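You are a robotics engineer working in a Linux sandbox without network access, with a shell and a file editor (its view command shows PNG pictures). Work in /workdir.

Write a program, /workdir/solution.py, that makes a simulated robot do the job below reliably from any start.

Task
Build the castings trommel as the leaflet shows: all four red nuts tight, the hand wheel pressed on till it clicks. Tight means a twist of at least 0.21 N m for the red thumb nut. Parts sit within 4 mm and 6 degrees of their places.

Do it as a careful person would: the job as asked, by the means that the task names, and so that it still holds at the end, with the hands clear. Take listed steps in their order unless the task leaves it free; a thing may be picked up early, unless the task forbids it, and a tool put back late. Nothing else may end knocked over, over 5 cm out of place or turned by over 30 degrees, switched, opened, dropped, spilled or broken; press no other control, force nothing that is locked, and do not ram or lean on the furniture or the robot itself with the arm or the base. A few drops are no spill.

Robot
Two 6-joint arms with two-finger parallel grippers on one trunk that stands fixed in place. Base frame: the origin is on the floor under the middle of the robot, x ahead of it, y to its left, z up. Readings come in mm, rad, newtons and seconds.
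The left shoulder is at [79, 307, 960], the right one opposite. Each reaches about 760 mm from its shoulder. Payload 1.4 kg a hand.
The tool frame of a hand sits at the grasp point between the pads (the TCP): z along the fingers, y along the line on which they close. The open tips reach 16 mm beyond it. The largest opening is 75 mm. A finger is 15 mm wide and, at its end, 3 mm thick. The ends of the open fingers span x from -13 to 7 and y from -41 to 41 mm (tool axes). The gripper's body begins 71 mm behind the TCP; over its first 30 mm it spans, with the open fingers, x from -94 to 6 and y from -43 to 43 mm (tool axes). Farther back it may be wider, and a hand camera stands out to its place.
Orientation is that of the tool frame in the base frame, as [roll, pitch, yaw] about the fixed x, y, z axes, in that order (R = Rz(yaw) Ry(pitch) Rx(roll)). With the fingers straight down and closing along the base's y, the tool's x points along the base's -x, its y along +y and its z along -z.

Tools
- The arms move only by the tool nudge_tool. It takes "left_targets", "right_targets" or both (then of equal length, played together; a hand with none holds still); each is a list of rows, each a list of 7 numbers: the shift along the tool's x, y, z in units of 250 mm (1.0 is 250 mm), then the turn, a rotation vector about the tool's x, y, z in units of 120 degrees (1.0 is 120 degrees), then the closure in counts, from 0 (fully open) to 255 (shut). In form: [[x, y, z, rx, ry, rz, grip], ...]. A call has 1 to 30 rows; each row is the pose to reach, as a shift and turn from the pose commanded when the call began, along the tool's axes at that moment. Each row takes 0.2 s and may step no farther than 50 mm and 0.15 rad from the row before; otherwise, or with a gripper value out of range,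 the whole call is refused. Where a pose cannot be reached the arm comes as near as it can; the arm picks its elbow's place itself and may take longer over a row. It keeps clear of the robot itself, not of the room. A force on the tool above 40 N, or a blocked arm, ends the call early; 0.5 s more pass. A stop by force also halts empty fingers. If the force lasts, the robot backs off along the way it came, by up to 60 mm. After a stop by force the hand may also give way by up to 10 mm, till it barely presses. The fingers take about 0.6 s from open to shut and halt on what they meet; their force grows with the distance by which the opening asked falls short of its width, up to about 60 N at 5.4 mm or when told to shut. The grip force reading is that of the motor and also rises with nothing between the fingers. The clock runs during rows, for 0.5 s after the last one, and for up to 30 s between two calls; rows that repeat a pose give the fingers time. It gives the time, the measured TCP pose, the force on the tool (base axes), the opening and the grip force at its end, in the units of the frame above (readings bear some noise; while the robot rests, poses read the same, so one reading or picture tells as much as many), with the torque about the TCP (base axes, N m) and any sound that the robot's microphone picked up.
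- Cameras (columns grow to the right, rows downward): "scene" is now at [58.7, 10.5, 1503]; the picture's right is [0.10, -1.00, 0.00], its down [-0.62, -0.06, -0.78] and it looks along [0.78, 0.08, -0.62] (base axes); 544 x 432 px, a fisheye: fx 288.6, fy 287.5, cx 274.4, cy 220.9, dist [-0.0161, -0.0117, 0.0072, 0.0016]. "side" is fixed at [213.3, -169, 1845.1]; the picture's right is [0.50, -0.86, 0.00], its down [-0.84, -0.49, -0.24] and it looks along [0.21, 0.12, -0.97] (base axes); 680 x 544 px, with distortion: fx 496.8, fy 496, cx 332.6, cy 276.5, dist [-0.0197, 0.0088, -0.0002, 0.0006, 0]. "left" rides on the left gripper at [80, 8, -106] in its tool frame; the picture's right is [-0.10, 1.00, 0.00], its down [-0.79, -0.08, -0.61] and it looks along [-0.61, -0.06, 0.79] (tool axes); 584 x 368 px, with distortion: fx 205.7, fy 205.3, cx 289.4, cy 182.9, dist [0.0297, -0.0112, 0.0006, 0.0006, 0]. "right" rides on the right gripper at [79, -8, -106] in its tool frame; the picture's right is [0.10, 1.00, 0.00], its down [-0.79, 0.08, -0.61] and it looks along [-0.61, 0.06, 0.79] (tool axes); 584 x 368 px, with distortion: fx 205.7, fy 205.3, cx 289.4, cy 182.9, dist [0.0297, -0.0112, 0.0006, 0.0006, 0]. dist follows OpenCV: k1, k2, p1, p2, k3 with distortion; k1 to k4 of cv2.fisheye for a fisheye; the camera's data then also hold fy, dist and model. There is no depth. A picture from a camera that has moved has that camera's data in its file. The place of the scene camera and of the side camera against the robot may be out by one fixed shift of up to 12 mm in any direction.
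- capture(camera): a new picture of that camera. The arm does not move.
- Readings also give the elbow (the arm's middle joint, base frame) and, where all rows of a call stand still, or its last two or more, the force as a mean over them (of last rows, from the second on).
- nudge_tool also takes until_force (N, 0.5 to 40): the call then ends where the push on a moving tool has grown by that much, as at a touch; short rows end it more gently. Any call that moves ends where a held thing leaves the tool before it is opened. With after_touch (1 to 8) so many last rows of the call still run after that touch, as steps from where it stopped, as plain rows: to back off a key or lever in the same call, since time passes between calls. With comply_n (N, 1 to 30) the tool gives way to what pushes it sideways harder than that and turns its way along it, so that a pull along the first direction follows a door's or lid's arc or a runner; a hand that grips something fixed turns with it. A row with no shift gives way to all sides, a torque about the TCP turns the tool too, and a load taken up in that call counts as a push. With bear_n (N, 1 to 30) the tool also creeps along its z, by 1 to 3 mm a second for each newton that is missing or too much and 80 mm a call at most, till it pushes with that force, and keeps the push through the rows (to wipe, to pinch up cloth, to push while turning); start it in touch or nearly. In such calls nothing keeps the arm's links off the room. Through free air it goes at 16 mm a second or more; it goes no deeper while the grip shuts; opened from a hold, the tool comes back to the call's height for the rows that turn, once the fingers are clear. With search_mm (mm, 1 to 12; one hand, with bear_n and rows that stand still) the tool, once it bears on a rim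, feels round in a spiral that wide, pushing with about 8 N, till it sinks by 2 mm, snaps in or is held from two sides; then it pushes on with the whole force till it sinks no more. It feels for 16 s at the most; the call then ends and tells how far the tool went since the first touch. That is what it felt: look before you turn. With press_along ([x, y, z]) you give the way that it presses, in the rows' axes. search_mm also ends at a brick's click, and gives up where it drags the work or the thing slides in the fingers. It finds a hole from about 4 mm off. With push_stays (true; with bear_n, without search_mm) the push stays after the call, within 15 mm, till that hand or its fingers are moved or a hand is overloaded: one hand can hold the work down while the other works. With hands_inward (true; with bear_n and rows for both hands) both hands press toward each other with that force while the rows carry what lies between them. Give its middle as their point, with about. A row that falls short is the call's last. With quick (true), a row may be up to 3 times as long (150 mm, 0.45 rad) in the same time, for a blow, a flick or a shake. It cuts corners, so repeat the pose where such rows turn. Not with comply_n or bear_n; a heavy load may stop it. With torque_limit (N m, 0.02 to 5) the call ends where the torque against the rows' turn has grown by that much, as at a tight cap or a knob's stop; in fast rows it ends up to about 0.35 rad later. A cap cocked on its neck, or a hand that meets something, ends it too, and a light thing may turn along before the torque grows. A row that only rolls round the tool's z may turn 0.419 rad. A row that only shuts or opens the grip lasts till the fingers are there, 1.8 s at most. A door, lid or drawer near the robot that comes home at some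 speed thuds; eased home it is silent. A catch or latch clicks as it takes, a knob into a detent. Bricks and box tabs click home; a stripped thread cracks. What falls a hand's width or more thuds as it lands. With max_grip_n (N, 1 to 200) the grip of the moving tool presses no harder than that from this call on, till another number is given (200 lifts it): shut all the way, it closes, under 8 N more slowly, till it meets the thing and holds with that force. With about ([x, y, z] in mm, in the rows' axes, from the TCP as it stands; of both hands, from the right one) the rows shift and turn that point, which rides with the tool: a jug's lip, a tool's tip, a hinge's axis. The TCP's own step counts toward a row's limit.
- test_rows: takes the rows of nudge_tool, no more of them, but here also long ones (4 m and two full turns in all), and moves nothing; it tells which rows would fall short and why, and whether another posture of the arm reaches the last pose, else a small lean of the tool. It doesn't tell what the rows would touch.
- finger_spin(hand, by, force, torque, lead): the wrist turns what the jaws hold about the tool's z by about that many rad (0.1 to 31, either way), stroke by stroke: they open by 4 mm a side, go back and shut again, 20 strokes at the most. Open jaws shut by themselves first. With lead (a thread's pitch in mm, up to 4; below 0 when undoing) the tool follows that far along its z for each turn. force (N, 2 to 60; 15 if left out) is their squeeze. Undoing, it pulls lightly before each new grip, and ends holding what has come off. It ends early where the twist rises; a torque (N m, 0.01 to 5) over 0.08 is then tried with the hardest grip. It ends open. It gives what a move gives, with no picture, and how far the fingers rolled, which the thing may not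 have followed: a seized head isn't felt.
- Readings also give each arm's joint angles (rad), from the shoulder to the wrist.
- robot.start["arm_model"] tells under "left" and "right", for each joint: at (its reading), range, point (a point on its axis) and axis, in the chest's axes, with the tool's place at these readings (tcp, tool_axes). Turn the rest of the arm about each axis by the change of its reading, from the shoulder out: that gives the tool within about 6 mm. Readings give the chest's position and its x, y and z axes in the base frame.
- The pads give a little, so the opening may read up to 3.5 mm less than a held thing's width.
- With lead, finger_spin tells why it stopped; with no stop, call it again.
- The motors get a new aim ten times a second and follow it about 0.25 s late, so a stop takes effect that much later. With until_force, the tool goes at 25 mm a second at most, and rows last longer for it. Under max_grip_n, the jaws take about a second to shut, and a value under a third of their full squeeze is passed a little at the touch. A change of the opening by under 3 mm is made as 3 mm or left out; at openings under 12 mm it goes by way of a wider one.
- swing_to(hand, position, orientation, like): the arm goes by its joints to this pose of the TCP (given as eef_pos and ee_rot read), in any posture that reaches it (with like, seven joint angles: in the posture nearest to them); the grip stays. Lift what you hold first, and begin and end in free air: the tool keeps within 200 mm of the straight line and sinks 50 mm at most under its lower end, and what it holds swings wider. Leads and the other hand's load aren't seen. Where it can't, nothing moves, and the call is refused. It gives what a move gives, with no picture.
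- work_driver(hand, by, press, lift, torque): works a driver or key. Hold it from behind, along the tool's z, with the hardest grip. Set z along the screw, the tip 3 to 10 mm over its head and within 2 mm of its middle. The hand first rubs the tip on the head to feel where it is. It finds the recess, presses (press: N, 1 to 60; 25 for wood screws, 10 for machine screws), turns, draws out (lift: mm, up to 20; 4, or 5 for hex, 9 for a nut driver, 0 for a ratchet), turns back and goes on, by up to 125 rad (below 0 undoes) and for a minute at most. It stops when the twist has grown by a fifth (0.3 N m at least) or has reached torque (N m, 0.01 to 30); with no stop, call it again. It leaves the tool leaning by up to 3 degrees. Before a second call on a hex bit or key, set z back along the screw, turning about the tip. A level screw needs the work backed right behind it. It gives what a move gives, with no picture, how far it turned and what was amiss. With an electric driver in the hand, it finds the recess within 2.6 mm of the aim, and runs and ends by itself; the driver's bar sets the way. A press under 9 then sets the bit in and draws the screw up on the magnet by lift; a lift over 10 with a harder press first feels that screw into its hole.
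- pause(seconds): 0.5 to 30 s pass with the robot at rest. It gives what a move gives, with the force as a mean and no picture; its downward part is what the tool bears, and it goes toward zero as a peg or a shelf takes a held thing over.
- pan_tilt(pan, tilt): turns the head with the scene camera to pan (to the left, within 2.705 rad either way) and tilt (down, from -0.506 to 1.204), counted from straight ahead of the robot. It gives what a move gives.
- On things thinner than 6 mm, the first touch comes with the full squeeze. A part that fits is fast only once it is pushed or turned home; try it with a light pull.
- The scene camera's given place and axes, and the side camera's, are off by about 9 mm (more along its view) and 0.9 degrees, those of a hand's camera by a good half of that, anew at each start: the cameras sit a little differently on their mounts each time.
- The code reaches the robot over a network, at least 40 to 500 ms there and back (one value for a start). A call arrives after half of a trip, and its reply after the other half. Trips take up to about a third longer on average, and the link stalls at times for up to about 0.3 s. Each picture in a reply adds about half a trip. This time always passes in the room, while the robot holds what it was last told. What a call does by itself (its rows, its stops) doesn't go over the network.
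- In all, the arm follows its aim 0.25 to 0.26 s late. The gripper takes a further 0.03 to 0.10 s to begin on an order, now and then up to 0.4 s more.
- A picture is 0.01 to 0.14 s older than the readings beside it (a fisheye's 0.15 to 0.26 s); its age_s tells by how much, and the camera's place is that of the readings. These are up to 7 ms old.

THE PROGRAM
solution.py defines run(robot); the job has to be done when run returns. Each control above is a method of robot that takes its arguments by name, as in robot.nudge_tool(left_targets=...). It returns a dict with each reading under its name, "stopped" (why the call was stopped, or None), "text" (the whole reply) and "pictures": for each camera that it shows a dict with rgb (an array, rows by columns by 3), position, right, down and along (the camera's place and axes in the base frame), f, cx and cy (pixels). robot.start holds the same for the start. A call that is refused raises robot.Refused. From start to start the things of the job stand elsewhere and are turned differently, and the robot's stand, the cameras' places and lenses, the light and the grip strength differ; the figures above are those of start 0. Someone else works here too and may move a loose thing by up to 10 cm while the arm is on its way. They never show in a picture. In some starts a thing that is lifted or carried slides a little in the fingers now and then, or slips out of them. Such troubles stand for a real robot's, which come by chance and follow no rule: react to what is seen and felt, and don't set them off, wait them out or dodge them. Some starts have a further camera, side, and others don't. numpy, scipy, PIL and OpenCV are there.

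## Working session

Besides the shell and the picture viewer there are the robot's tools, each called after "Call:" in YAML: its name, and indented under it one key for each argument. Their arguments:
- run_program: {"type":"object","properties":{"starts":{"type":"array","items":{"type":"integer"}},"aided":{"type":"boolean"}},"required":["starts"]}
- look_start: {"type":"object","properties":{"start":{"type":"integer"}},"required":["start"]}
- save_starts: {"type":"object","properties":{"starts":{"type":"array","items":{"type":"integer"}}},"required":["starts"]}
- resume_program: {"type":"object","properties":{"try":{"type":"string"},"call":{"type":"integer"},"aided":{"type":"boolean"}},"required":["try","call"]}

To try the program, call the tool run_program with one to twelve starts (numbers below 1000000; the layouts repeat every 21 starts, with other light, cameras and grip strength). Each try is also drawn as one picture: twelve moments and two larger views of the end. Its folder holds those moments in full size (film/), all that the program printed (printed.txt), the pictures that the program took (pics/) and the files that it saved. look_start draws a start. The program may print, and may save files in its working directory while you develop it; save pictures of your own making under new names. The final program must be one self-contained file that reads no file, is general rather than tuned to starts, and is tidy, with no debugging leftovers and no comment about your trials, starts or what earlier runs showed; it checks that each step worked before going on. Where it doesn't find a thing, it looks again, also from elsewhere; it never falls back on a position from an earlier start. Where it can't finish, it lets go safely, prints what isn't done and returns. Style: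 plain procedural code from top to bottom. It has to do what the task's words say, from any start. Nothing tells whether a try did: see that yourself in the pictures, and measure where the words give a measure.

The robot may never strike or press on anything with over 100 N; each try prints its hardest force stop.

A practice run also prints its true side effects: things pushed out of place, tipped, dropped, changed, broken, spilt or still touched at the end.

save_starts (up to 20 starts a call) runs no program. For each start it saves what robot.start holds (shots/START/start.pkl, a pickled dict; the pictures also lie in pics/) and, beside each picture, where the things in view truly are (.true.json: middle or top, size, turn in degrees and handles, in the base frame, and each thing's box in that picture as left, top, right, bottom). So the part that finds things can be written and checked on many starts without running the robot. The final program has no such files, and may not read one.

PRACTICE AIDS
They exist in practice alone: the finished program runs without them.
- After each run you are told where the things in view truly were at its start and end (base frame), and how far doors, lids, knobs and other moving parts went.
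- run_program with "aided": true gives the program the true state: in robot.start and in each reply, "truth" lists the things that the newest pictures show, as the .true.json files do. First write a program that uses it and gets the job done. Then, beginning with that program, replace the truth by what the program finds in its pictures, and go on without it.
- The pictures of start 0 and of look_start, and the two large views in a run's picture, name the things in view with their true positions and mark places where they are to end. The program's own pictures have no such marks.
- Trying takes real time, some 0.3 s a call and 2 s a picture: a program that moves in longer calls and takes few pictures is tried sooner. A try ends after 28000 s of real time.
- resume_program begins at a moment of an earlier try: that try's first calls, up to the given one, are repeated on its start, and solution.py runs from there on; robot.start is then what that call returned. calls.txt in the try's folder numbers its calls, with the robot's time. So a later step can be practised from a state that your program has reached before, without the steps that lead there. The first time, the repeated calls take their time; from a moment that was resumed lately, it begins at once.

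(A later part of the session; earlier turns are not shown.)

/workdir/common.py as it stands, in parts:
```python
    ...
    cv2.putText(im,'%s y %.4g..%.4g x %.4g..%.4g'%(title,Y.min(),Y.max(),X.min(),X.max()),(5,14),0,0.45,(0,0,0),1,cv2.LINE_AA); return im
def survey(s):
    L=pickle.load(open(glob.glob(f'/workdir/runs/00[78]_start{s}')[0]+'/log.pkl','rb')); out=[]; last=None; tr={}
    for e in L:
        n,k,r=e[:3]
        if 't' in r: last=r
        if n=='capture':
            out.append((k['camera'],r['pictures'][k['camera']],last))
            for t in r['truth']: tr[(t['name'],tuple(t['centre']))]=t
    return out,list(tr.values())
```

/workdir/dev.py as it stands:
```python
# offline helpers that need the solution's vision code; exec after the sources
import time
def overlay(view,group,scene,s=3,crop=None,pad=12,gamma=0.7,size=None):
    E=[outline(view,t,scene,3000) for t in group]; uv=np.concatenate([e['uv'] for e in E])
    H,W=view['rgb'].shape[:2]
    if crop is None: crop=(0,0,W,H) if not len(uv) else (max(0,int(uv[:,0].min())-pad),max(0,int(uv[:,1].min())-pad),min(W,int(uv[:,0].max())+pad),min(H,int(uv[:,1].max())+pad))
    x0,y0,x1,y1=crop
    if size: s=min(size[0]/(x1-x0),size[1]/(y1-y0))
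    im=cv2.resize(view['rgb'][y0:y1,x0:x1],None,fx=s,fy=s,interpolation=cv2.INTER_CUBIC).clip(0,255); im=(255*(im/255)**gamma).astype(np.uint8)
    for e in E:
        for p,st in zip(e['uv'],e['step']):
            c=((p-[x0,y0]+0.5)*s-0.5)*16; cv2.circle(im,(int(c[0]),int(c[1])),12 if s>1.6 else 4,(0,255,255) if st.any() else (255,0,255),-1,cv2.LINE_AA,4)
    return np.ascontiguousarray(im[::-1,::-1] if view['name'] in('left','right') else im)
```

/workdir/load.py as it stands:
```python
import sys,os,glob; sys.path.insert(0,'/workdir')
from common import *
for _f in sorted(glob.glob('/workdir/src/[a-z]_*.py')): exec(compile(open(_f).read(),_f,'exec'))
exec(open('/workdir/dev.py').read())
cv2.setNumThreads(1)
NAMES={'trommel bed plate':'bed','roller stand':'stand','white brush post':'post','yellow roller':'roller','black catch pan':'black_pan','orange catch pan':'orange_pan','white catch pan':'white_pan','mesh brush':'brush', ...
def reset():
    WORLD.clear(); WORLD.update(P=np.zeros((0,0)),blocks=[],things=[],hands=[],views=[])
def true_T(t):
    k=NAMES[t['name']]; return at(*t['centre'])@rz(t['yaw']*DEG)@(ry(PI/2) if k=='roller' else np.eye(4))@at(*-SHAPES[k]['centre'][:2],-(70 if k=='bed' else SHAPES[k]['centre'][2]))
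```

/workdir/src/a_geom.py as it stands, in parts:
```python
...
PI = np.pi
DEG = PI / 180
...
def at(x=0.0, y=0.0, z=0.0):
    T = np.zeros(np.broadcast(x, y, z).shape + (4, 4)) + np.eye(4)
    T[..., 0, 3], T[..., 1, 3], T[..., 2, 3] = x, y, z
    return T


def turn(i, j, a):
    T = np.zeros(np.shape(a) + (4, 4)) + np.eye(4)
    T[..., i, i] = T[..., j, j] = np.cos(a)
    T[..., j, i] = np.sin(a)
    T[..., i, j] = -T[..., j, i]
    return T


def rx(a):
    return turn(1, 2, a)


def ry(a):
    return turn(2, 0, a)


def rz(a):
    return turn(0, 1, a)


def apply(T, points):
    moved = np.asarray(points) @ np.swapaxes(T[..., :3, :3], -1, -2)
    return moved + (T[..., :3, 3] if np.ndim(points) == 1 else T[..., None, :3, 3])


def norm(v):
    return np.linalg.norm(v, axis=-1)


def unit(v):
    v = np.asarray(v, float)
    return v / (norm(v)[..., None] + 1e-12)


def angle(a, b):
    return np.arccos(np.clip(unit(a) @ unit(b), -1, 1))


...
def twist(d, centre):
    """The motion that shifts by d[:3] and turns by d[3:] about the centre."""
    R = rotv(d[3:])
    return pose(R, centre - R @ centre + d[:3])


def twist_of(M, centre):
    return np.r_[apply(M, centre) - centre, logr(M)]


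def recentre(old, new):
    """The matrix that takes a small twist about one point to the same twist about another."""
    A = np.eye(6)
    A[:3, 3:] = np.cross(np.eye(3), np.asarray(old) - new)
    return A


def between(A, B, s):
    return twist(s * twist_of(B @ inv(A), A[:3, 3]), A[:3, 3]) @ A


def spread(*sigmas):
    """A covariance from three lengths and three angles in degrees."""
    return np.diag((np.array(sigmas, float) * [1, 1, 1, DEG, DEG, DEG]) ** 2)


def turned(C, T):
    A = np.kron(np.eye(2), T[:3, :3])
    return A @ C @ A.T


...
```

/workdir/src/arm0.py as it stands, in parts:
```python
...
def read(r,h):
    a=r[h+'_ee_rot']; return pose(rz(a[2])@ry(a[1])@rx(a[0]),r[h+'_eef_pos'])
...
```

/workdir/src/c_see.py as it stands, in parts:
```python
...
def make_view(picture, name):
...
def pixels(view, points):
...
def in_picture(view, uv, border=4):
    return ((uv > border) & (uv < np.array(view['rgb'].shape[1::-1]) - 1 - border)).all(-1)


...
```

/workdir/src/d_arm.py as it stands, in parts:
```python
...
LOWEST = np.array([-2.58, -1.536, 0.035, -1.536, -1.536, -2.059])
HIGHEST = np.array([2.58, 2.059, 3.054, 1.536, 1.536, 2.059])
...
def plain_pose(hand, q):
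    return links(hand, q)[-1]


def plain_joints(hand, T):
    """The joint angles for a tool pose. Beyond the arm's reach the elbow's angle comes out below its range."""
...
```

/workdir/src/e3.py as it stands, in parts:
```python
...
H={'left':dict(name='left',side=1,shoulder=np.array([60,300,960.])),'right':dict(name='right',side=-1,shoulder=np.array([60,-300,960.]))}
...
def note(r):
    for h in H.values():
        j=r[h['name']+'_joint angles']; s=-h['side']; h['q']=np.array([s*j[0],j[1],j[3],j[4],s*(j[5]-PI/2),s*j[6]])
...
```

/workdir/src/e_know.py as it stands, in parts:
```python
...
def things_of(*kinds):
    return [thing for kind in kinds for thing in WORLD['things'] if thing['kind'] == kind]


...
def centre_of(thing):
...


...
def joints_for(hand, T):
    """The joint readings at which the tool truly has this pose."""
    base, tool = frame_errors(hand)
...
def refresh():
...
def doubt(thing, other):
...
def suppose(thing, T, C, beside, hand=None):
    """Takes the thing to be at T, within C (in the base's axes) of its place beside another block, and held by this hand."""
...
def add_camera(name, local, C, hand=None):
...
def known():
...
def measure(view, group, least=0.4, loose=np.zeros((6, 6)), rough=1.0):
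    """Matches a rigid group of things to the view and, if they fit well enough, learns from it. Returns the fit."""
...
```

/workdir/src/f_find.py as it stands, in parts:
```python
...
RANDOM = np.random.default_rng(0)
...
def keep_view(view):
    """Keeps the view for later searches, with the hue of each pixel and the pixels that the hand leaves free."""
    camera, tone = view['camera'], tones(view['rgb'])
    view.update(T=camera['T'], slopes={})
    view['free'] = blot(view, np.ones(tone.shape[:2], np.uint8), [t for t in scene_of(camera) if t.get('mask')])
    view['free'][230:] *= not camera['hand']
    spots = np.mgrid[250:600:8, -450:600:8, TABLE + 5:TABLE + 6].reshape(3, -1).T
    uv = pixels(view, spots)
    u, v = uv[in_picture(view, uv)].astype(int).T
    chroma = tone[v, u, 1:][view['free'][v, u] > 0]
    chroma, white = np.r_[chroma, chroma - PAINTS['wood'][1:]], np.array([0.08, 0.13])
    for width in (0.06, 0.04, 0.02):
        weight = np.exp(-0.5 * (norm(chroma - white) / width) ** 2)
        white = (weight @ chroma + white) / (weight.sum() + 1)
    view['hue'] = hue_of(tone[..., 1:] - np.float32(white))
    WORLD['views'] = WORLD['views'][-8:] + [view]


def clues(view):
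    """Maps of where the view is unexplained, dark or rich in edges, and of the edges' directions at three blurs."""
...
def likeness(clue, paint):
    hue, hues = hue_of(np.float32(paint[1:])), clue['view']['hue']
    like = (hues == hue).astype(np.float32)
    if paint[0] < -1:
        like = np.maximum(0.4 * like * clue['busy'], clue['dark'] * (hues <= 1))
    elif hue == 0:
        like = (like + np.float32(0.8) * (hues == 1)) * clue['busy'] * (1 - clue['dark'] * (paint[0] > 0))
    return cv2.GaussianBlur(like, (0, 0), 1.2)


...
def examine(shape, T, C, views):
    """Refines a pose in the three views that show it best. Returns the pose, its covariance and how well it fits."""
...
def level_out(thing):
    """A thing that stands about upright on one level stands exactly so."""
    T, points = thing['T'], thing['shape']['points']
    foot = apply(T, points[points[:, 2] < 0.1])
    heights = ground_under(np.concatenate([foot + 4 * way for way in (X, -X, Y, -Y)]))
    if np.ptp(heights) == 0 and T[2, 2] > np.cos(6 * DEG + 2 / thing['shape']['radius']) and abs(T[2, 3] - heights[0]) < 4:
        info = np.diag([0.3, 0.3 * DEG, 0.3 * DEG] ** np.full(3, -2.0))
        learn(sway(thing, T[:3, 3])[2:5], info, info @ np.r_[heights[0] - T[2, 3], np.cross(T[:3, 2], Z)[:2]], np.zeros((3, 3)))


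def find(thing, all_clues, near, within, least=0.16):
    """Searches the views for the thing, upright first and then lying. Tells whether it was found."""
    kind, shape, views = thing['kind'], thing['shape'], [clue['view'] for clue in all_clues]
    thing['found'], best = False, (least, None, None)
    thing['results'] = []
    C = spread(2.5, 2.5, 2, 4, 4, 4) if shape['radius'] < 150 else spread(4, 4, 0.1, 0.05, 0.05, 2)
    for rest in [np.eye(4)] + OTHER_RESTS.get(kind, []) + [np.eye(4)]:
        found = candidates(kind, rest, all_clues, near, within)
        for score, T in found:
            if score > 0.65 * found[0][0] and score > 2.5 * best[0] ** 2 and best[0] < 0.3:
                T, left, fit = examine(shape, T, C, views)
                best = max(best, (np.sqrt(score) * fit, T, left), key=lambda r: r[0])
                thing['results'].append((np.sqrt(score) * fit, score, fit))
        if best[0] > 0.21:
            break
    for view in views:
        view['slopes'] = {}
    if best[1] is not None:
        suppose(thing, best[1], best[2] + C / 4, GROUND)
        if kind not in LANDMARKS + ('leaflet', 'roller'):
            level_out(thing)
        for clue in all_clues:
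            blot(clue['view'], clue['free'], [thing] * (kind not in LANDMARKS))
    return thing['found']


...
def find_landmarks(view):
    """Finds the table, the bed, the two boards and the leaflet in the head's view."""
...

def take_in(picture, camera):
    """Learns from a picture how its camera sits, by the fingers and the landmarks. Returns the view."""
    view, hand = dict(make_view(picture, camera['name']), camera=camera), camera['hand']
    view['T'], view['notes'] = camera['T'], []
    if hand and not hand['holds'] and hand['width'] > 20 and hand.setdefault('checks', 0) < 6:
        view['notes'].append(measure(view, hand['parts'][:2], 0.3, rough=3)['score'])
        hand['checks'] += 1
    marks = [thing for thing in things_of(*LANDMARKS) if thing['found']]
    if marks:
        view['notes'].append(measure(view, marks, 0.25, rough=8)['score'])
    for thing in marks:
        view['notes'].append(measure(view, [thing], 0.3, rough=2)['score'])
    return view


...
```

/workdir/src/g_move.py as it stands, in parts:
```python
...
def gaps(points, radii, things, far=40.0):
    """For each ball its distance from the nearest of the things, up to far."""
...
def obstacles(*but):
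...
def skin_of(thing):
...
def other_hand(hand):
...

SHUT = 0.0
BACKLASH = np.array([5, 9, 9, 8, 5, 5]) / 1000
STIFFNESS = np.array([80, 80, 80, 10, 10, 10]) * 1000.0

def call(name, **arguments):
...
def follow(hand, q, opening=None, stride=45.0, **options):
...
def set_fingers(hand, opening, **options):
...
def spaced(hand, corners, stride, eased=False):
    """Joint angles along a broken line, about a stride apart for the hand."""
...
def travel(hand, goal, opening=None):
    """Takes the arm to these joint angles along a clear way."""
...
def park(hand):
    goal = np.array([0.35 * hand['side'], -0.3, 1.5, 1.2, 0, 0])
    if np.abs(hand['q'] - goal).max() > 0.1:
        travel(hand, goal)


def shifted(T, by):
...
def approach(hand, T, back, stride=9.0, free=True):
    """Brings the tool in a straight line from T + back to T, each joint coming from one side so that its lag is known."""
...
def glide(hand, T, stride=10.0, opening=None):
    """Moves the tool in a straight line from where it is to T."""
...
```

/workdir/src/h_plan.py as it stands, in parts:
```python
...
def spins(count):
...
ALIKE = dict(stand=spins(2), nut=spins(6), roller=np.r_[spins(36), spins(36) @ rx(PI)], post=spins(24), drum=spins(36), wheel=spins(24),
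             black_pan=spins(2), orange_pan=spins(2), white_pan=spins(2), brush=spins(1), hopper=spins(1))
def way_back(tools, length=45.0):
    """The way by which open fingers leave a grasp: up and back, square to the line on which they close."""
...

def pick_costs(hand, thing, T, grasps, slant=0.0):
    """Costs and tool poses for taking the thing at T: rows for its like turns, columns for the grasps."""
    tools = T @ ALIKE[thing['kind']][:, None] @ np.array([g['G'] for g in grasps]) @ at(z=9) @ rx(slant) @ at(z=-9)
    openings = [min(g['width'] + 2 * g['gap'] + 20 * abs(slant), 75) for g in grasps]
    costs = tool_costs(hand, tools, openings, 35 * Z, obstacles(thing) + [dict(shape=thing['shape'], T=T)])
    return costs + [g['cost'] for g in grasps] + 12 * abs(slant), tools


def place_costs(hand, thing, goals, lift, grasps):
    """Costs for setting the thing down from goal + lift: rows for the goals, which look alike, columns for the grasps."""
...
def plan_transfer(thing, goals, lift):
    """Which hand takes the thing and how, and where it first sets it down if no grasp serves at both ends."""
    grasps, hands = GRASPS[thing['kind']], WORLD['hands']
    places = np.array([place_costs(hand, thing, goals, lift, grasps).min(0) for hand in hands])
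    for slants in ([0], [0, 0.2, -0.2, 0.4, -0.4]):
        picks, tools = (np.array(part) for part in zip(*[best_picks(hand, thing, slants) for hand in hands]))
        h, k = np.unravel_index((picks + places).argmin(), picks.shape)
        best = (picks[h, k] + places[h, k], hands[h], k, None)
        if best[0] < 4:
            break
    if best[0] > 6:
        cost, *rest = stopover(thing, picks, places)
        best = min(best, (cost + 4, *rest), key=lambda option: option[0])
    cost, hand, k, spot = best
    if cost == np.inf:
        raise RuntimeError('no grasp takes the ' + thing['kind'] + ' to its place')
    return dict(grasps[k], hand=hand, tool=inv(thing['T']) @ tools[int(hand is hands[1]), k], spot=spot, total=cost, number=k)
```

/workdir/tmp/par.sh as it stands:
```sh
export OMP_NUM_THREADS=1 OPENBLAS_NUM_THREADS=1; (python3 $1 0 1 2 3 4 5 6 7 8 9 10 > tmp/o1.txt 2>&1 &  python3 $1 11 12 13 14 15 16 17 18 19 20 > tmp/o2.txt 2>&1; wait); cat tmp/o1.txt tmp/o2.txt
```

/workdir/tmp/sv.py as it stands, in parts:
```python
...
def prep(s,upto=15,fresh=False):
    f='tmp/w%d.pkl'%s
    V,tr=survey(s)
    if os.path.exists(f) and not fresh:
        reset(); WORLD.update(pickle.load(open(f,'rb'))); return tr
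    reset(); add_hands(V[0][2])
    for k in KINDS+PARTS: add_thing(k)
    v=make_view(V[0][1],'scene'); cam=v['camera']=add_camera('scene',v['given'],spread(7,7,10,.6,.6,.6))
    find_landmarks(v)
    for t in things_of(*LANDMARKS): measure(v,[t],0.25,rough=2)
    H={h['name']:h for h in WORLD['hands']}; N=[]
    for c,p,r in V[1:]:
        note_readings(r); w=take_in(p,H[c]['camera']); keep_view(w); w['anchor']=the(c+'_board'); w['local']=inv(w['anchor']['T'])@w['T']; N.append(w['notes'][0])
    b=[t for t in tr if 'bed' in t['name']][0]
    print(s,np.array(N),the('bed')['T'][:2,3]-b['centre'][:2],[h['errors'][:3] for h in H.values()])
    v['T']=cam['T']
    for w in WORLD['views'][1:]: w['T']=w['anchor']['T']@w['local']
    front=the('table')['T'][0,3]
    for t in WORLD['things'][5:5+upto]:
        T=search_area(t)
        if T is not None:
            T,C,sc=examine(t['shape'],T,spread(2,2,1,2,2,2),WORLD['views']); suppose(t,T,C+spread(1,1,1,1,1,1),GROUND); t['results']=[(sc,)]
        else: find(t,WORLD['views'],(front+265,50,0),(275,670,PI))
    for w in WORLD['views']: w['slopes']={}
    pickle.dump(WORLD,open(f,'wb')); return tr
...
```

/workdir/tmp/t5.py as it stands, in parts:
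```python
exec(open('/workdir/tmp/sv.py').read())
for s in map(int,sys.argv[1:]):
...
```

View /workdir/tmp/a.png

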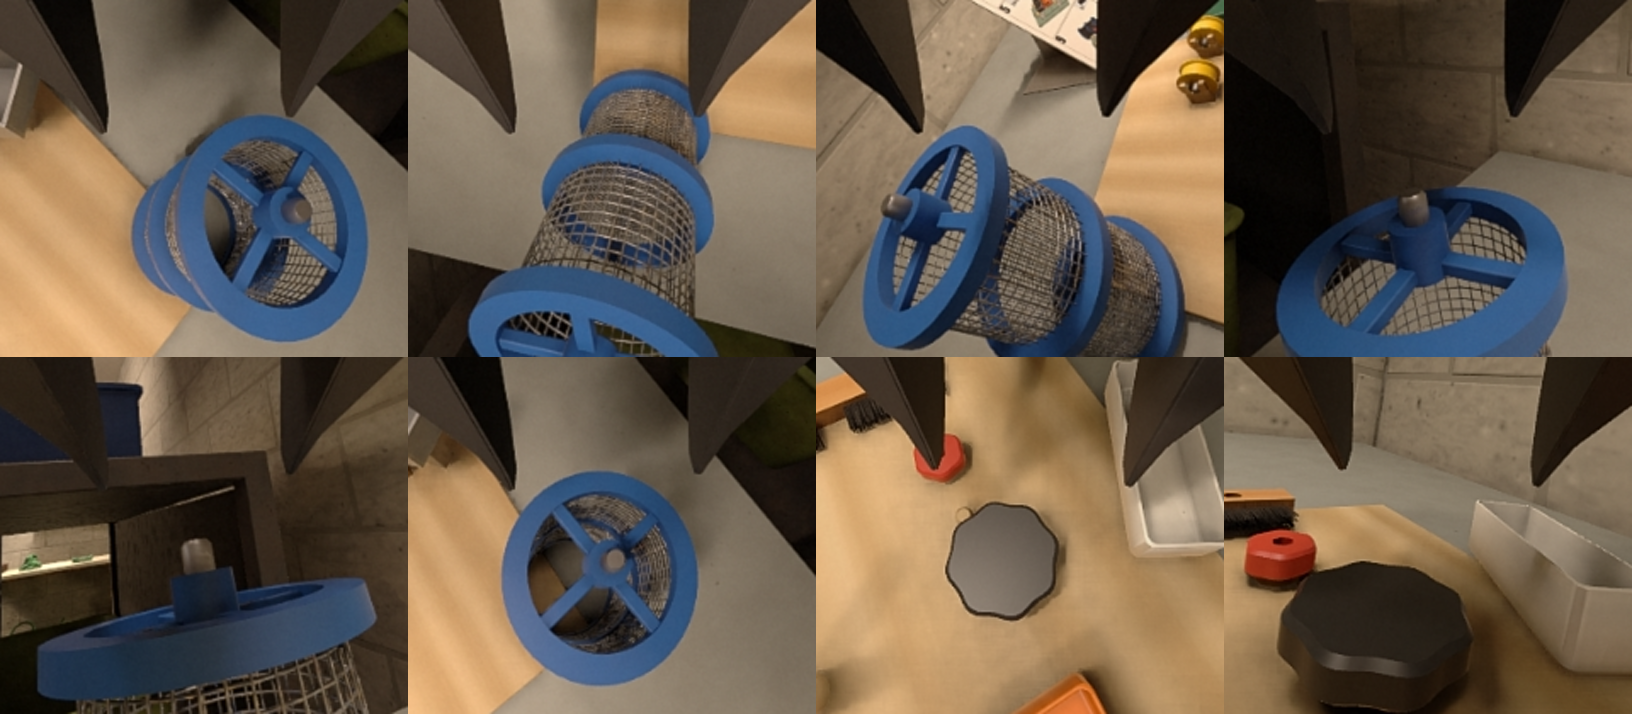

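```bash
cd /workdir && python3 - <<'EOF'
s=open('src/f_find.py').read()
s=s[:s.index('def take_in')].rstrip()+'\n'
s=s.replace("like = (like + np.float32(0.8) * (hues == 1)) * clue['busy'] * (1 - clue['dark'] * (paint[0] > 0))",
"like = like * np.sqrt(clue['busy']) * (1 - clue['dark']) if paint[0] > 0 else (like + np.float32(0.8) * (hues == 1)) * clue['busy']")
s=s.replace("and best[0] < 0.3:\n","and best[0] < 0.3 and not overlaps(thing, T):\n")
s=s.replace('''def find(thing, all''','''def overlaps(thing, T):
    others = [other for other in obstacles(thing)[:-1] if other['shape']['radius'] < 150]
    return thing['shape']['radius'] < 150 and (gaps(apply(T, skin_of(thing)), 0.0, others) < 0).mean() > 0.06


def find(thing, all''')
s=s.replace('''    view.update(T=camera['T'], slopes={})
''','''    view.update(T=camera['T'], slopes={}, from_bed=inv(the('bed')['T']) @ camera['T'])
''')
open('src/f_find.py','w').write(s)
EOF
cat > src/i_look.py <<'EOF'


# ---------------------------------------------------------------- looking

KIT = ['drum', 'orange_pan', 'black_pan', 'wheel', 'brush'] + ['roller'] * 4 + ['nut'] * 4 + ['post'] * 2 + ['white_pan', 'hopper', 'stand', 'stand']
NUDGED = spread(2, 2, 1, 2, 2, 3)


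def look(camera):
    """Takes a picture and learns from the fingers and the landmarks in it how the camera sits. Returns the view."""
    picture, hand = call('capture', camera=camera['name'])['pictures'][camera['name']], camera['hand']
    view = dict(make_view(picture, camera['name']), camera=camera, T=camera['T'])
    if hand and not hand['holds'] and hand['width'] > 30 and hand['looks'] < 7:
        measure(view, hand['parts'][:2], 0.5, rough=3)
        hand['looks'] += 1
    marks = [thing for thing in things_of(*LANDMARKS) if in_picture(view, pixels(view, apply(thing['T'], skin_of(thing)))).mean() > 0.15]
    if marks and min(np.trace(doubt(thing, camera)[:3, :3]) for thing in marks) > 4 ** 2:
        measure(view, marks, 0.25, rough=8)
    for thing in marks:
        if not hand or norm(centre_of(thing) - camera['T'][:3, 3]) < 560:
            measure(view, [thing], 0.3, rough=1.5 if thing['kind'] == 'bed' else 3)
    return view


def look_from_above(hand, bearing, reach, tilt=0.0, roll=0.0):
    q = plain_joints(hand, at(*hand['shoulder']) @ rz(bearing) @ at(reach, 0, 45) @ ry(PI - tilt) @ rz(roll))
    travel(hand, np.clip(q, LOWEST + 0.05, HIGHEST - 0.05), 75.0)
    keep_view(look(hand['camera']))


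def survey(hand):
    """Looks at the bed and at the hand's own side of the table from several places."""
    side, to_bed = hand['side'], the('bed')['T'][:3, 3] - hand['shoulder']
    park(other_hand(hand))
    for place in ((np.arctan2(to_bed[1], to_bed[0]), 350), (0, 450, 0.26, 0.5 * side), (0.55 * side, 380, 0.1, -0.4 * side), (0.15 * side, 250)):
        look_from_above(hand, *place)


def fresh_clues():
    for view in WORLD['views']:
        view['T'] = the('bed')['T'] @ view['from_bed'] if view['camera']['hand'] else view['camera']['T']
    return [clues(view) for view in WORLD['views']]


def find_in_holder(thing):
    """Looks for a roller in the cradles, or a post on the pegs."""
    holders = dict(roller=[the('left_board')['T'] @ at(*p, 29) @ ry(PI / 2) for p in CRADLES],
                   post=[the('right_board')['T'] @ at(*p, BOARD) for p in POST_PEGS])
    for T in holders.get(thing['kind'], []):
        if all(norm(other['T'][:3, 3] - T[:3, 3]) > 15 for other in known()):
            T, C, fit = examine(thing['shape'], T, spread(2, 2, 1, 2, 2, 2), WORLD['views'])
            if fit > 0.28:
                suppose(thing, T, C + spread(1, 1, 1, 1, 1, 1), the('bed'))
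                return True
    return False


def take_stock():
    """Finds the bed and all the parts."""
    for hand in WORLD['hands']:
        hand.update(aim=plain_pose(hand, hand['q']), looks=0)
        follow(hand, spaced(hand, [hand['q'], np.r_[hand['q'][0], PARKED[1:]], PARKED * [hand['side'], 1, 1, 1, 1, 1]], 40))
    call('pan_tilt', pan=0.1, tilt=1.05)
    call('pause', seconds=0.5)
    view = make_view(call('capture', camera='scene')['pictures']['scene'], 'scene')
    WORLD['head'] = view['camera'] = add_camera('scene', view['given'], spread(7, 7, 10, 0.6, 0.6, 0.6))
    if not find_landmarks(view):
        raise RuntimeError('the bed and the two boards were not found')
    for thing in things_of(*LANDMARKS):
        measure(view, [thing], 0.25, rough=2)
    for hand in WORLD['hands'][::-1]:
        survey(hand)
    all_clues, front = fresh_clues(), the('table')['T'][0, 3]
    for thing in WORLD['things']:
        if not (thing['found'] or find_in_holder(thing)):
            board = the('left_board' if thing['kind'] in ('drum', 'hopper', 'stand', 'roller') else 'right_board')
            find(thing, all_clues, (front + 250, board['T'][1, 3], 0), (250, 300, PI))


def find_again(thing):
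    """Searches new pictures for a thing that is not where it was."""
    thing['found'], WORLD['views'], front = False, [], the('table')['T'][0, 3]
    for hand in WORLD['hands']:
        park(hand)
    keep_view(look(WORLD['head']))
    areas = [(np.r_[thing['T'][:2, 3], 0], (130, 130, PI))] * thing['T'][:2, 3].any().item() + [((front + 260, 50, 0), (260, 680, PI))]
    for hand in [None] + sorted(WORLD['hands'], key=lambda hand: -hand['side'] * thing['T'][1, 3]):
        if hand:
            survey(hand)
        all_clues = fresh_clues()
        if find_in_holder(thing) or any(find(thing, all_clues, *area) for area in areas):
            return
    raise RuntimeError('the ' + thing['kind'] + ' was not found')
EOF
python3 - <<'EOF'
s=open('/workdir/src/g_move.py').read()
s=s.replace("    goal = np.array([0.35 * hand['side'], -0.3, 1.5, 1.2, 0, 0])\n","    goal = PARKED * [hand['side'], 1, 1, 1, 1, 1]\n").replace("SHUT = 0.0\n","SHUT = 0.0\nPARKED = np.array([0.35, -0.3, 1.5, 1.2, 0, 0])\n")
open('/workdir/src/g_move.py','w').write(s)
EOF
cat > src/j_act.py <<'EOF'


# ---------------------------------------------------------------- taking and setting

def fit_of(thing, goal):
    """How far the thing is from the nearest like turn of the goal: a shift and a turn."""
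    goals = goal @ (spins(72) if thing['kind'] in ROUND else ALIKE[thing['kind']])
    goals = np.r_[goals, goals @ rx(PI)] if thing['kind'] == 'roller' else goals
    nearest = goals[(goals[:, :3, :3] * thing['T'][:3, :3]).sum((1, 2)).argmax()]
    return twist_of(thing['T'] @ inv(nearest), nearest[:3, 3])


ROUND = ('nut', 'roller', 'post', 'drum', 'wheel')


def take_hold(thing, hand, G):
    """The fingers have shut on the thing, which squares it to their pads."""
    like = ALIKE[thing['kind']] @ G
    G = like[((thing['T'] @ like)[:, :3, :3] * hand['T'][:3, :3]).sum((1, 2)).argmax()]
    off = twist_of(inv(hand['T']) @ thing['T'] @ G, 9 * Z) * [1, 0, 1, 0, 1, 0]
    suppose(thing, hand['T'] @ twist(off, 9 * Z) @ inv(G), in_fingers(thing, hand, 1.2, 1.5), hand, hand)
    hand.update(holds=thing, grip=hand['width'])


def in_fingers(thing, hand, slide, turn):
    """The covariance of a held thing that may slide and turn between the pads."""
    A = recentre(apply(hand['T'], 9 * Z), centre_of(thing))
    return A @ turned(spread(slide, 0.3 * slide, slide, 0.6 * turn, turn, 0.6 * turn), hand['T']) @ A.T


def let_go(hand, by=5.0):
    thing = hand['holds']
    set_fingers(hand, min(hand['width'] + by + 1, 75))
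    hand['holds'] = None
    suppose(thing, thing['T'], spread(1, 1, 1, 1.5, 1.5, 1.5), thing)


def back_off(hand):
    glide(hand, shifted(hand['T'], way_back(hand['T'])))


def pick_up(thing, plan):
    hand, opening = plan['hand'], plan['opening']
    park(other_hand(hand))
    tool = thing['T'] @ plan['tool']
    travel(hand, joints_for(hand, shifted(tool, way_back(tool))), opening)
    if not measure(look(hand['camera']), [thing], 0.3, NUDGED)['good']:
        thing['found'] = False
        raise RuntimeError('the ' + thing['kind'] + ' is not where it was')
    level_out(thing)
    tool = thing['T'] @ plan['tool']
    approach(hand, shifted(tool, way_back(tool, 20)), way_back(tool, 20))
    approach(hand, tool, way_back(tool, 20), free=False)
    note('at grasp', miss=inv(tool)[:3, :3] @ (hand['T'] - tool)[:3, 3])
    set_fingers(hand, SHUT)
    note('shut', width=hand['width'], due=plan['width'])
    if abs(hand['width'] + 1 - plan['width']) > 4:
        set_fingers(hand, opening)
        back_off(hand)
        raise RuntimeError('the fingers missed the ' + thing['kind'])
    take_hold(thing, hand, plan['G'])
    glide(hand, shifted(hand['T'], 40 * Z), 8)


def watch(thing, bases, slide=0.5, turn=1.0):
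    """Measures the held thing and what it goes onto in one picture."""
    hand = thing['hand']
    view = look(hand['camera'])
    for base in bases:
        if base['kind'] not in LANDMARKS:
            measure(view, [base], 0.3)
    for scale in (1, 5):
        if measure(view, [thing], 0.3, in_fingers(thing, hand, slide * scale, turn * scale))['good']:
            return True
    return False


def wiggle(hand, start, end, radius, count):
    """Goes from one tool pose to another in widening circles about the line between them."""
    axis = unit((end - start)[:3, 3])
    across, share = unit(np.cross(axis, hand['T'][:3, 3] - hand['shoulder'])), (np.arange(count) + 1) / count
    phase, size = RANDOM.uniform(0, 2 * PI) + np.arange(count) * PI / 3, np.linspace(*radius, count)
    circles = size[:, None] * (np.outer(np.cos(phase), across) + np.outer(np.sin(phase), np.cross(axis, across)))
    q = joints_for(hand, shifted(np.array([between(start, end, s) for s in share]), circles))
    return follow(hand, q + np.clip(3 * np.gradient(q, axis=0), -BACKLASH, BACKLASH))


def set_down(thing, base, places, axis, entry, G):
    """Brings the held thing along the axis into one of its like places on the base; they first meet at the entry's height."""
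    hand = thing['hand']
    lift = base['T'][:3, :3] @ axis * (entry + 22)
    costs = place_costs(hand, thing, base['T'] @ places, lift, [dict(G=g, width=hand['width']) for g in (inv(thing['local']), G)])
    place = places[np.minimum(costs, 1000).sum(1).argmin()]

    def tool_at(height):
        return base['T'] @ shifted(place, axis * height) @ inv(thing['local'])

    def offset():
        return (inv(base['T']) @ thing['T'] - place)[:3, 3]

    travel(hand, joints_for(hand, tool_at(entry + 22)))
    watch(thing, [base], 1.5, 4)
    approach(hand, tool_at(entry + 7), unit(lift) * 14)
    for attempt in range(6):
        watch(thing, [base])
        note('hover', off=offset())
        approach(hand, tool_at(entry - 6), unit(lift) * 16, 5, free=False)
        note('peck', off=offset() - axis * entry)
        if offset() @ axis > entry - 3:
            wiggle(hand, tool_at(entry - 4), tool_at(entry - 6), (0.5, 3 + attempt * 0.5), 18)
            note('wiggle', off=offset() - axis * entry)
        if offset() @ axis < entry - 3:
            break
        approach(hand, tool_at(entry + 4), unit(lift) * 10)
    else:
        raise RuntimeError('the ' + thing['kind'] + ' does not go in')
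    wiggle(hand, tool_at(entry - 6), tool_at(-3), (0.7, 0.7), int(entry / 6) + 4)
    note('down', off=offset())
    wiggle(hand, tool_at(-4), tool_at(-5), (1.5, 0.3), 9)
    note('seated', off=offset())
    watch(thing, [base], 1, 2)
    note('seen', off=offset())
    let_go(hand)
    back_off(hand)
    good = measure(look(hand['camera']), [thing], 0.3)['good']
    note('left', good=good, fit=fit_of(thing, base['T'] @ place) / [1, 1, 1, DEG, DEG, DEG])


def fetch(thing, base, place, axis, entry):
    """Takes the thing in a grasp with which it can go to its place. Returns the like places and the grasp."""
    places = place @ (spins(24) if thing['kind'] == 'nut' else ALIKE[thing['kind']])
    for _ in range(4):
        if not thing['found']:
            find_again(thing)
        plan = plan_transfer(thing, base['T'] @ places, base['T'][:3, :3] @ axis * (entry + 22))
        note('plan ' + thing['kind'], hand=plan['hand']['name'], cost=plan['total'], k=plan['number'], spot=plan['spot'] is not None)
        pick_up(thing, plan)
        if plan['spot'] is None:
            return places, plan['G']
        set_down(thing, the('bed'), inv(the('bed')['T']) @ plan['spot'] @ ALIKE[thing['kind']], Z, 8, plan['G'])
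    raise RuntimeError('the ' + thing['kind'] + ' could not be brought within reach')


def mount(thing, base, place, axis, entry):
    places, G = fetch(thing, base, place, axis, entry)
    set_down(thing, base, places, axis, entry, G)
    thing['place'] = place
EOF
python3 - <<'EOF'
s=open('/workdir/src/h_plan.py').read()
s=s[:s.index("    return dict(grasps[k], hand=hand")]+'''    tool, like = inv(thing['T']) @ tools[int(hand is hands[1]), k], ALIKE[thing['kind']] @ grasps[k]['G']
    G = like[(like[:, :3, :3] * tool[:3, :3]).sum((1, 2)).argmax()]
    return dict(grasps[k], hand=hand, tool=tool, G=G, opening=opening_for(grasps[k], angle(G[:3, 1], tool[:3, 1])), spot=spot, total=cost, number=k)
'''
s=s.replace("[min(g['width'] + 2 * g['gap'] + 20 * abs(slant), 75) for g in grasps]","[opening_for(g, slant) for g in grasps]")
s=s.replace("def pick_costs",'''def opening_for(grasp, slant):
    return min(grasp['width'] + 2 * grasp['gap'] + 20 * abs(slant), 75)


def pick_costs''')
open('/workdir/src/h_plan.py','w').write(s)
s=open('/workdir/src/j_act.py').read()
s=s.replace('''    like = ALIKE[thing['kind']] @ G
    G = like[((thing['T'] @ like)[:, :3, :3] * hand['T'][:3, :3]).sum((1, 2)).argmax()]
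''','')
open('/workdir/src/j_act.py','w').write(s)
s=open('/workdir/src/f_find.py').read()
s=s.replace('''    foot = apply(T, points[points[:, 2] < 0.1])''','''    foot = apply(T, points[points[:, 2] < 0.1])''')
open('/workdir/src/f_find.py','w').write(s)
EOF
cat > tmp/mk.py <<'EOF'
# rebuild cached worlds with every part found (for dry runs)
exec(open('/workdir/tmp/sv.py').read())
for s in map(int,sys.argv[1:]):
    tr=prep(s,0,True); cl=[clues(v) for v in WORLD['views']]; front=the('table')['T'][0,3]; out=[]
    b=[t for t in tr if 'bed' in t['name']][0]; off=np.r_[the('bed')['T'][:2,3]-b['centre'][:2],0]
    for t in WORLD['things']:
        if not (t['found'] or find_in_holder(t)):
            B=the('left_board' if t['kind'] in('drum','hopper','stand','roller') else 'right_board')['T']
            find(t,cl[:1] if s==0 and t['kind']=='drum' else cl,(front+250,B[1,3],0),(250,300,PI))
            cs=[np.array(x['centre'])+off for x in tr if NAMES.get(x['name'])==t['kind']]
            P=apply(t['T'],t['shape']['corners']); c=(P.min(0)+P.max(0))/2
            e=min([min(norm(c-x),norm(centre_of(t)-x)) for x in cs]) if cs and t['kind']!='nut' else 0
            out.append('%s %s%s'%(t['kind'][:3],','.join('%.0f'%(100*x) for x in sorted([r[0] for r in t['results']])[::-1][:2]),' E%.0f'%e if e>9 else ''))
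    print(s,'|'.join(out)); WORLD['views']=[]; pickle.dump(WORLD,open('tmp/d%d.pkl'%s,'wb'))
EOF
python3 - <<'EOF'
s=open('/workdir/tmp/sv.py').read()
s=s.replace("w=take_in(p,H[c]['camera'])","H[c].setdefault('looks',0); globals()['call']=lambda *a,**k:dict(pictures={c:p}); w=look(H[c]['camera'])").replace("; N.append(w['notes'][0])","").replace("    print(s,np.array(N)","    0 and print(s,np.array(N)")
open('/workdir/tmp/sv.py','w').write(s)
EOF
bash tmp/par.sh tmp/mk.py
```

```text
Traceback (most recent call last):
  File "/workdir/tmp/mk.py", line 4, in <module>
    tr=prep(s,0,True); cl=[clues(v) for v in WORLD['views']]; front=the('table')['T'][0,3]; out=[]
  File "<string>", line 6, in prep
  File "/workdir/src/i_look.py", line 33, in survey
    side, to_bed = hand['side'], the('bed')['T'][:3, 3] - hand['shoulder']
                   ~~~~^^^^^^^^
TypeError: 'int' object is not subscriptable
Traceback (most recent call last):
  File "/workdir/tmp/mk.py", line 4, in <module>
    tr=prep(s,0,True); cl=[clues(v) for v in WORLD['views']]; front=the('table')['T'][0,3]; out=[]
  File "<string>", line 6, in prep
  File "/workdir/src/i_look.py", line 33, in survey
    side, to_bed = hand['side'], the('bed')['T'][:3, 3] - hand['shoulder']
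                   ~~~~^^^^^^^^
TypeError: 'int' object is not subscriptable
```

```bash
cd /workdir && sed -i 's/^def survey(s):/def survey_log(s):/' common.py && sed -i 's/V,tr=survey(s)/V,tr=survey_log(s)/' tmp/sv.py tmp/t1.py && bash tmp/par.sh tmp/mk.py
```

```text
0 dru 37|ora 34|bla 41|whe 40|bru 35|nut 43|nut 38|nut 42|nut 40|whi 22,14|hop 29|sta 27,23|sta 23,12
1 dru 33|ora 38|bla 38|whe 39|bru 50|nut 44|nut 40|nut 39|nut 36|whi 31|hop 26,12|sta 23,22|sta 22,19
2 dru 36|ora 37|bla 39|whe 16,15|bru 26|nut 42|nut 44|nut 40|nut 46|whi 27,14 E10|hop 23,15|sta 26,25|sta 25,23
3 dru 36|ora 45|bla 32|whe 39|bru 31|nut 41|nut 47|nut 39|nut 35|whi 26,15|hop 24,15|sta 23,21|sta 22,10
4 dru 40|ora 37|bla 35|whe 31|bru 32|nut 43|nut 40|nut 41|nut 23,19|whi 27,17|hop 32|sta 23,22 E19|sta 23,18
5 dru 34|ora 36|bla 39|whe 44|bru 43|nut 42|nut 40|nut 41|nut 30|whi 28,20|hop 36|sta 30,27|sta 23,21
6 dru 35|ora 40|bla 33|whe 43|bru 48|nut 46|nut 43|nut 40|nut 35|whi 24,16|hop 23,8|sta 29|sta 21,20
7 dru 34|ora 34|bla 31|whe 37|bru 34|nut 42|nut 42|nut 32|nut 37|whi 26,17|hop 26,11|sta 24,20|sta 20,20
8 dru 43|ora 42|bla 37|whe 38|bru 25,13|nut 32|nut 29,27|nut 30|nut 21,21|whi 25,15|hop 29,15|sta 27,23|sta 24
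9 dru 40|ora 41|bla 41|whe 33|bru 46|nut 48|nut 42|nut 45|nut 46|whi 26,17|hop 30|sta 27,25|sta 25,10
10 dru 41|ora 37|bla 41|whe 30,30|bru 23,19|nut 40|nut 37|nut 38|nut 18,18|whi 20,20|hop 23,12|sta 26,9|sta 17,13 E10
11 dru 35|ora 37|bla 41|whe 35|bru 50|rol 23,23|rol 23|nut 47|nut 41|nut 41|nut 24|whi 30,17|hop 33|sta 22,21|sta 21,21
12 dru 31|ora 33|bla 43|whe 40|bru 32|nut 43|nut 43|nut 41|nut 40|whi 24,19|hop 27|sta 24,18|sta 21,20
13 dru 36|ora 42|bla 39|whe 36|bru 28,21|nut 47|nut 45|nut 42|nut 32|whi 28,19|hop 38|sta 27,20|sta 22,14
14 dru 46|ora 43|bla 29|whe 38|bru 26,14|nut 41|nut 36|nut 40|nut 38|whi 23,16|hop 35|sta 35|sta 26,13
15 dru 40|ora 49|bla 44|whe 42|bru 29|nut 41|nut 40|nut 32|nut 24,19|whi 25,17|hop 27|sta 25,23|sta 24,20
16 dru 46|ora 42|bla 38|whe 36|bru 53|nut 44|nut 45|nut 44|nut 37|whi 25,13|hop 33|sta 24,23|sta 23,11
17 dru 35|ora 32|bla 39|whe 44|bru 32|nut 46|nut 39|nut 43|nut 43|whi 29,21|hop 30|sta 25,25|sta 24,9
18 dru 28,27|ora 43|bla 32|whe 36|bru 29|nut 44|nut 42|nut 40|nut 33|whi 26 E9|hop 17,16|sta 23,10|sta 20,20
19 dru 34|ora 35|bla 32|whe 34|bru 32|nut 41|nut 42|nut 42|nut 43|whi 27,19|hop 29,16|sta 22,22|sta 21
20 dru 35|ora 41|bla 35|whe 34|bru 41|nut 42|nut 35|nut 37|nut 39|whi 24,17|hop 34|sta 26,26|sta 24
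```

```bash
cd /workdir && sed -i 's/0.0, others) < 0).mean() > 0.06/0.0, others) < -0.5).mean() > 0.08/' src/f_find.py && cat > src/k_job.py <<'EOF'


# ---------------------------------------------------------------- the job

STEPS = ([('stand', at(*p, 13.8), 28) for p in STUDS] + [('nut', at(*p, 25.8), 16) for p in STUDS]
         + [('roller', at(x, y, 58.4) @ ry(PI / 2), 26) for x in (85, -85) for y in (42, -42)]
         + [('black_pan', at(-33.9, 0, 13.8), 5), ('orange_pan', at(33.9, 0, 13.8), 5), ('white_pan', at(126.2, 0, 13.8), 5)]
         + [('post', at(*p, 13.8), 126) for p in RODS] + [('brush', at(0, 67.2, 107.8), 32)] + [('nut', at(*p, 123.8), 16) for p in RODS]
         + [('drum', at(-90, 0, 115.5) @ ry(PI / 2), 7), ('wheel', at(102, 0, 115.5) @ ry(PI / 2), 12), ('hopper', at(-124.8, 0, 13.8), 24)])
EOF
cat > tmp/dry.py <<'EOF'
exec(open('/workdir/load.py').read())
def loadw(s):
    reset(); WORLD.update(pickle.load(open('/workdir/tmp/d%d.pkl'%s,'rb')))
    for t in WORLD['things']: t['shape']=SHAPES[t['kind']]
    for h in WORLD['hands']: h['q']=PARKED*[h['side'],1,1,1,1,1]; h['aim']=plain_pose(h,h['q'])
    refresh()
CNT=dict(rows=0,calls=0,looks=0)
def play(moves,**o):
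    for h,poses,op in moves:
        D=inv(np.r_[[h['aim']],np.asarray(poses)[:-1]])@np.asarray(poses)
        assert norm(D[:,:3,3]).max()<50 and Rotation.from_matrix(D[:,:3,:3]).magnitude().max()<.15
        op=np.broadcast_to(op,len(poses))[-1]
        h.update(aim=poses[-1],opening=op,q=plain_joints(h,poses[-1]),width=op if op else WORLD.get('due',0)); CNT['rows']+=len(poses); CNT['calls']+=1
    refresh(); return True
def look(c): CNT['looks']+=1
def measure(*a,**k): return dict(good=True,score=1)
def level_out(t): pass
OUT=[]
def note(tag,**k):
    if tag.startswith('plan'): OUT.append('%s %s%.1f#%d%s'%(tag[5:8],k['hand'][0],k['cost'],k['k'],'*'*k['spot']))
_pu=pick_up
def pick_up(t,p): WORLD['due']=p['width']; _pu(t,p)
BACKLASH=BACKLASH*1e-3
if sys.argv[0].endswith('dry.py'):
  for s in map(int,sys.argv[1:]):
    loadw(s); OUT.clear(); t0=time.time(); CNT.update(rows=0,calls=0,looks=0)
    bed=the('bed')
    if os.environ.get('PULL'):
        dx=the('table')['T'][0,3]+5-apply(bed['T'],bed['shape']['corners'])[:,0].min(); bed['local']=at(min(dx,0))@bed['local']; refresh()
    for kind,place,entry in STEPS:
        t=[t for t in things_of(kind) if t['place'] is None][0]
        try: mount(t,bed,place,X if kind=='wheel' else Z,entry)
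        except RuntimeError as e:
            OUT.append('FAIL(%s)'%e); t.update(hand=None,local=bed['T']@place,place=place,found=True)
            for h in WORLD['hands']: h.update(holds=None,q=PARKED*[h['side'],1,1,1,1,1]); h['aim']=plain_pose(h,h['q'])
            refresh()
    print(s,'%.0fs'%(time.time()-t0),list(CNT.values()),' '.join(OUT),flush=True)
EOF
export OMP_NUM_THREADS=1 OPENBLAS_NUM_THREADS=1; python3 tmp/dry.py 12 11
```

```text
12 7s [2166, 236, 95] sta l0.3#13 sta l0.0#14 nut l0.5#6 nut r0.5#6 rol l0.6#6 rol l0.5#3 rol l0.5#1 rol l0.5#0 bla r3.4#25 ora r0.0#15 whi r0.7#14 pos l0.3#7 pos r0.3#7 bru r1.6#18 nut r0.6#8 nut l0.5#6 dru l2.3#3 whe r0.1#12 hop l0.0#19
11 9s [2314, 250, 100] sta l0.0#13 sta l1.6#38 nut r0.6#6 nut r0.4#5 rol l0.6#6 rol l0.5#6 rol l1.3#0 rol l1.7#0 bla r0.0#25 ora r0.0#24 whi r0.0#15 pos l0.3#7 pos l0.3#7 bru r5.0#17* bru l0.9#48 nut l0.5#6 nut r0.5#6 dru l3.0#2 whe r0.1#12 hop l0.1#18
```

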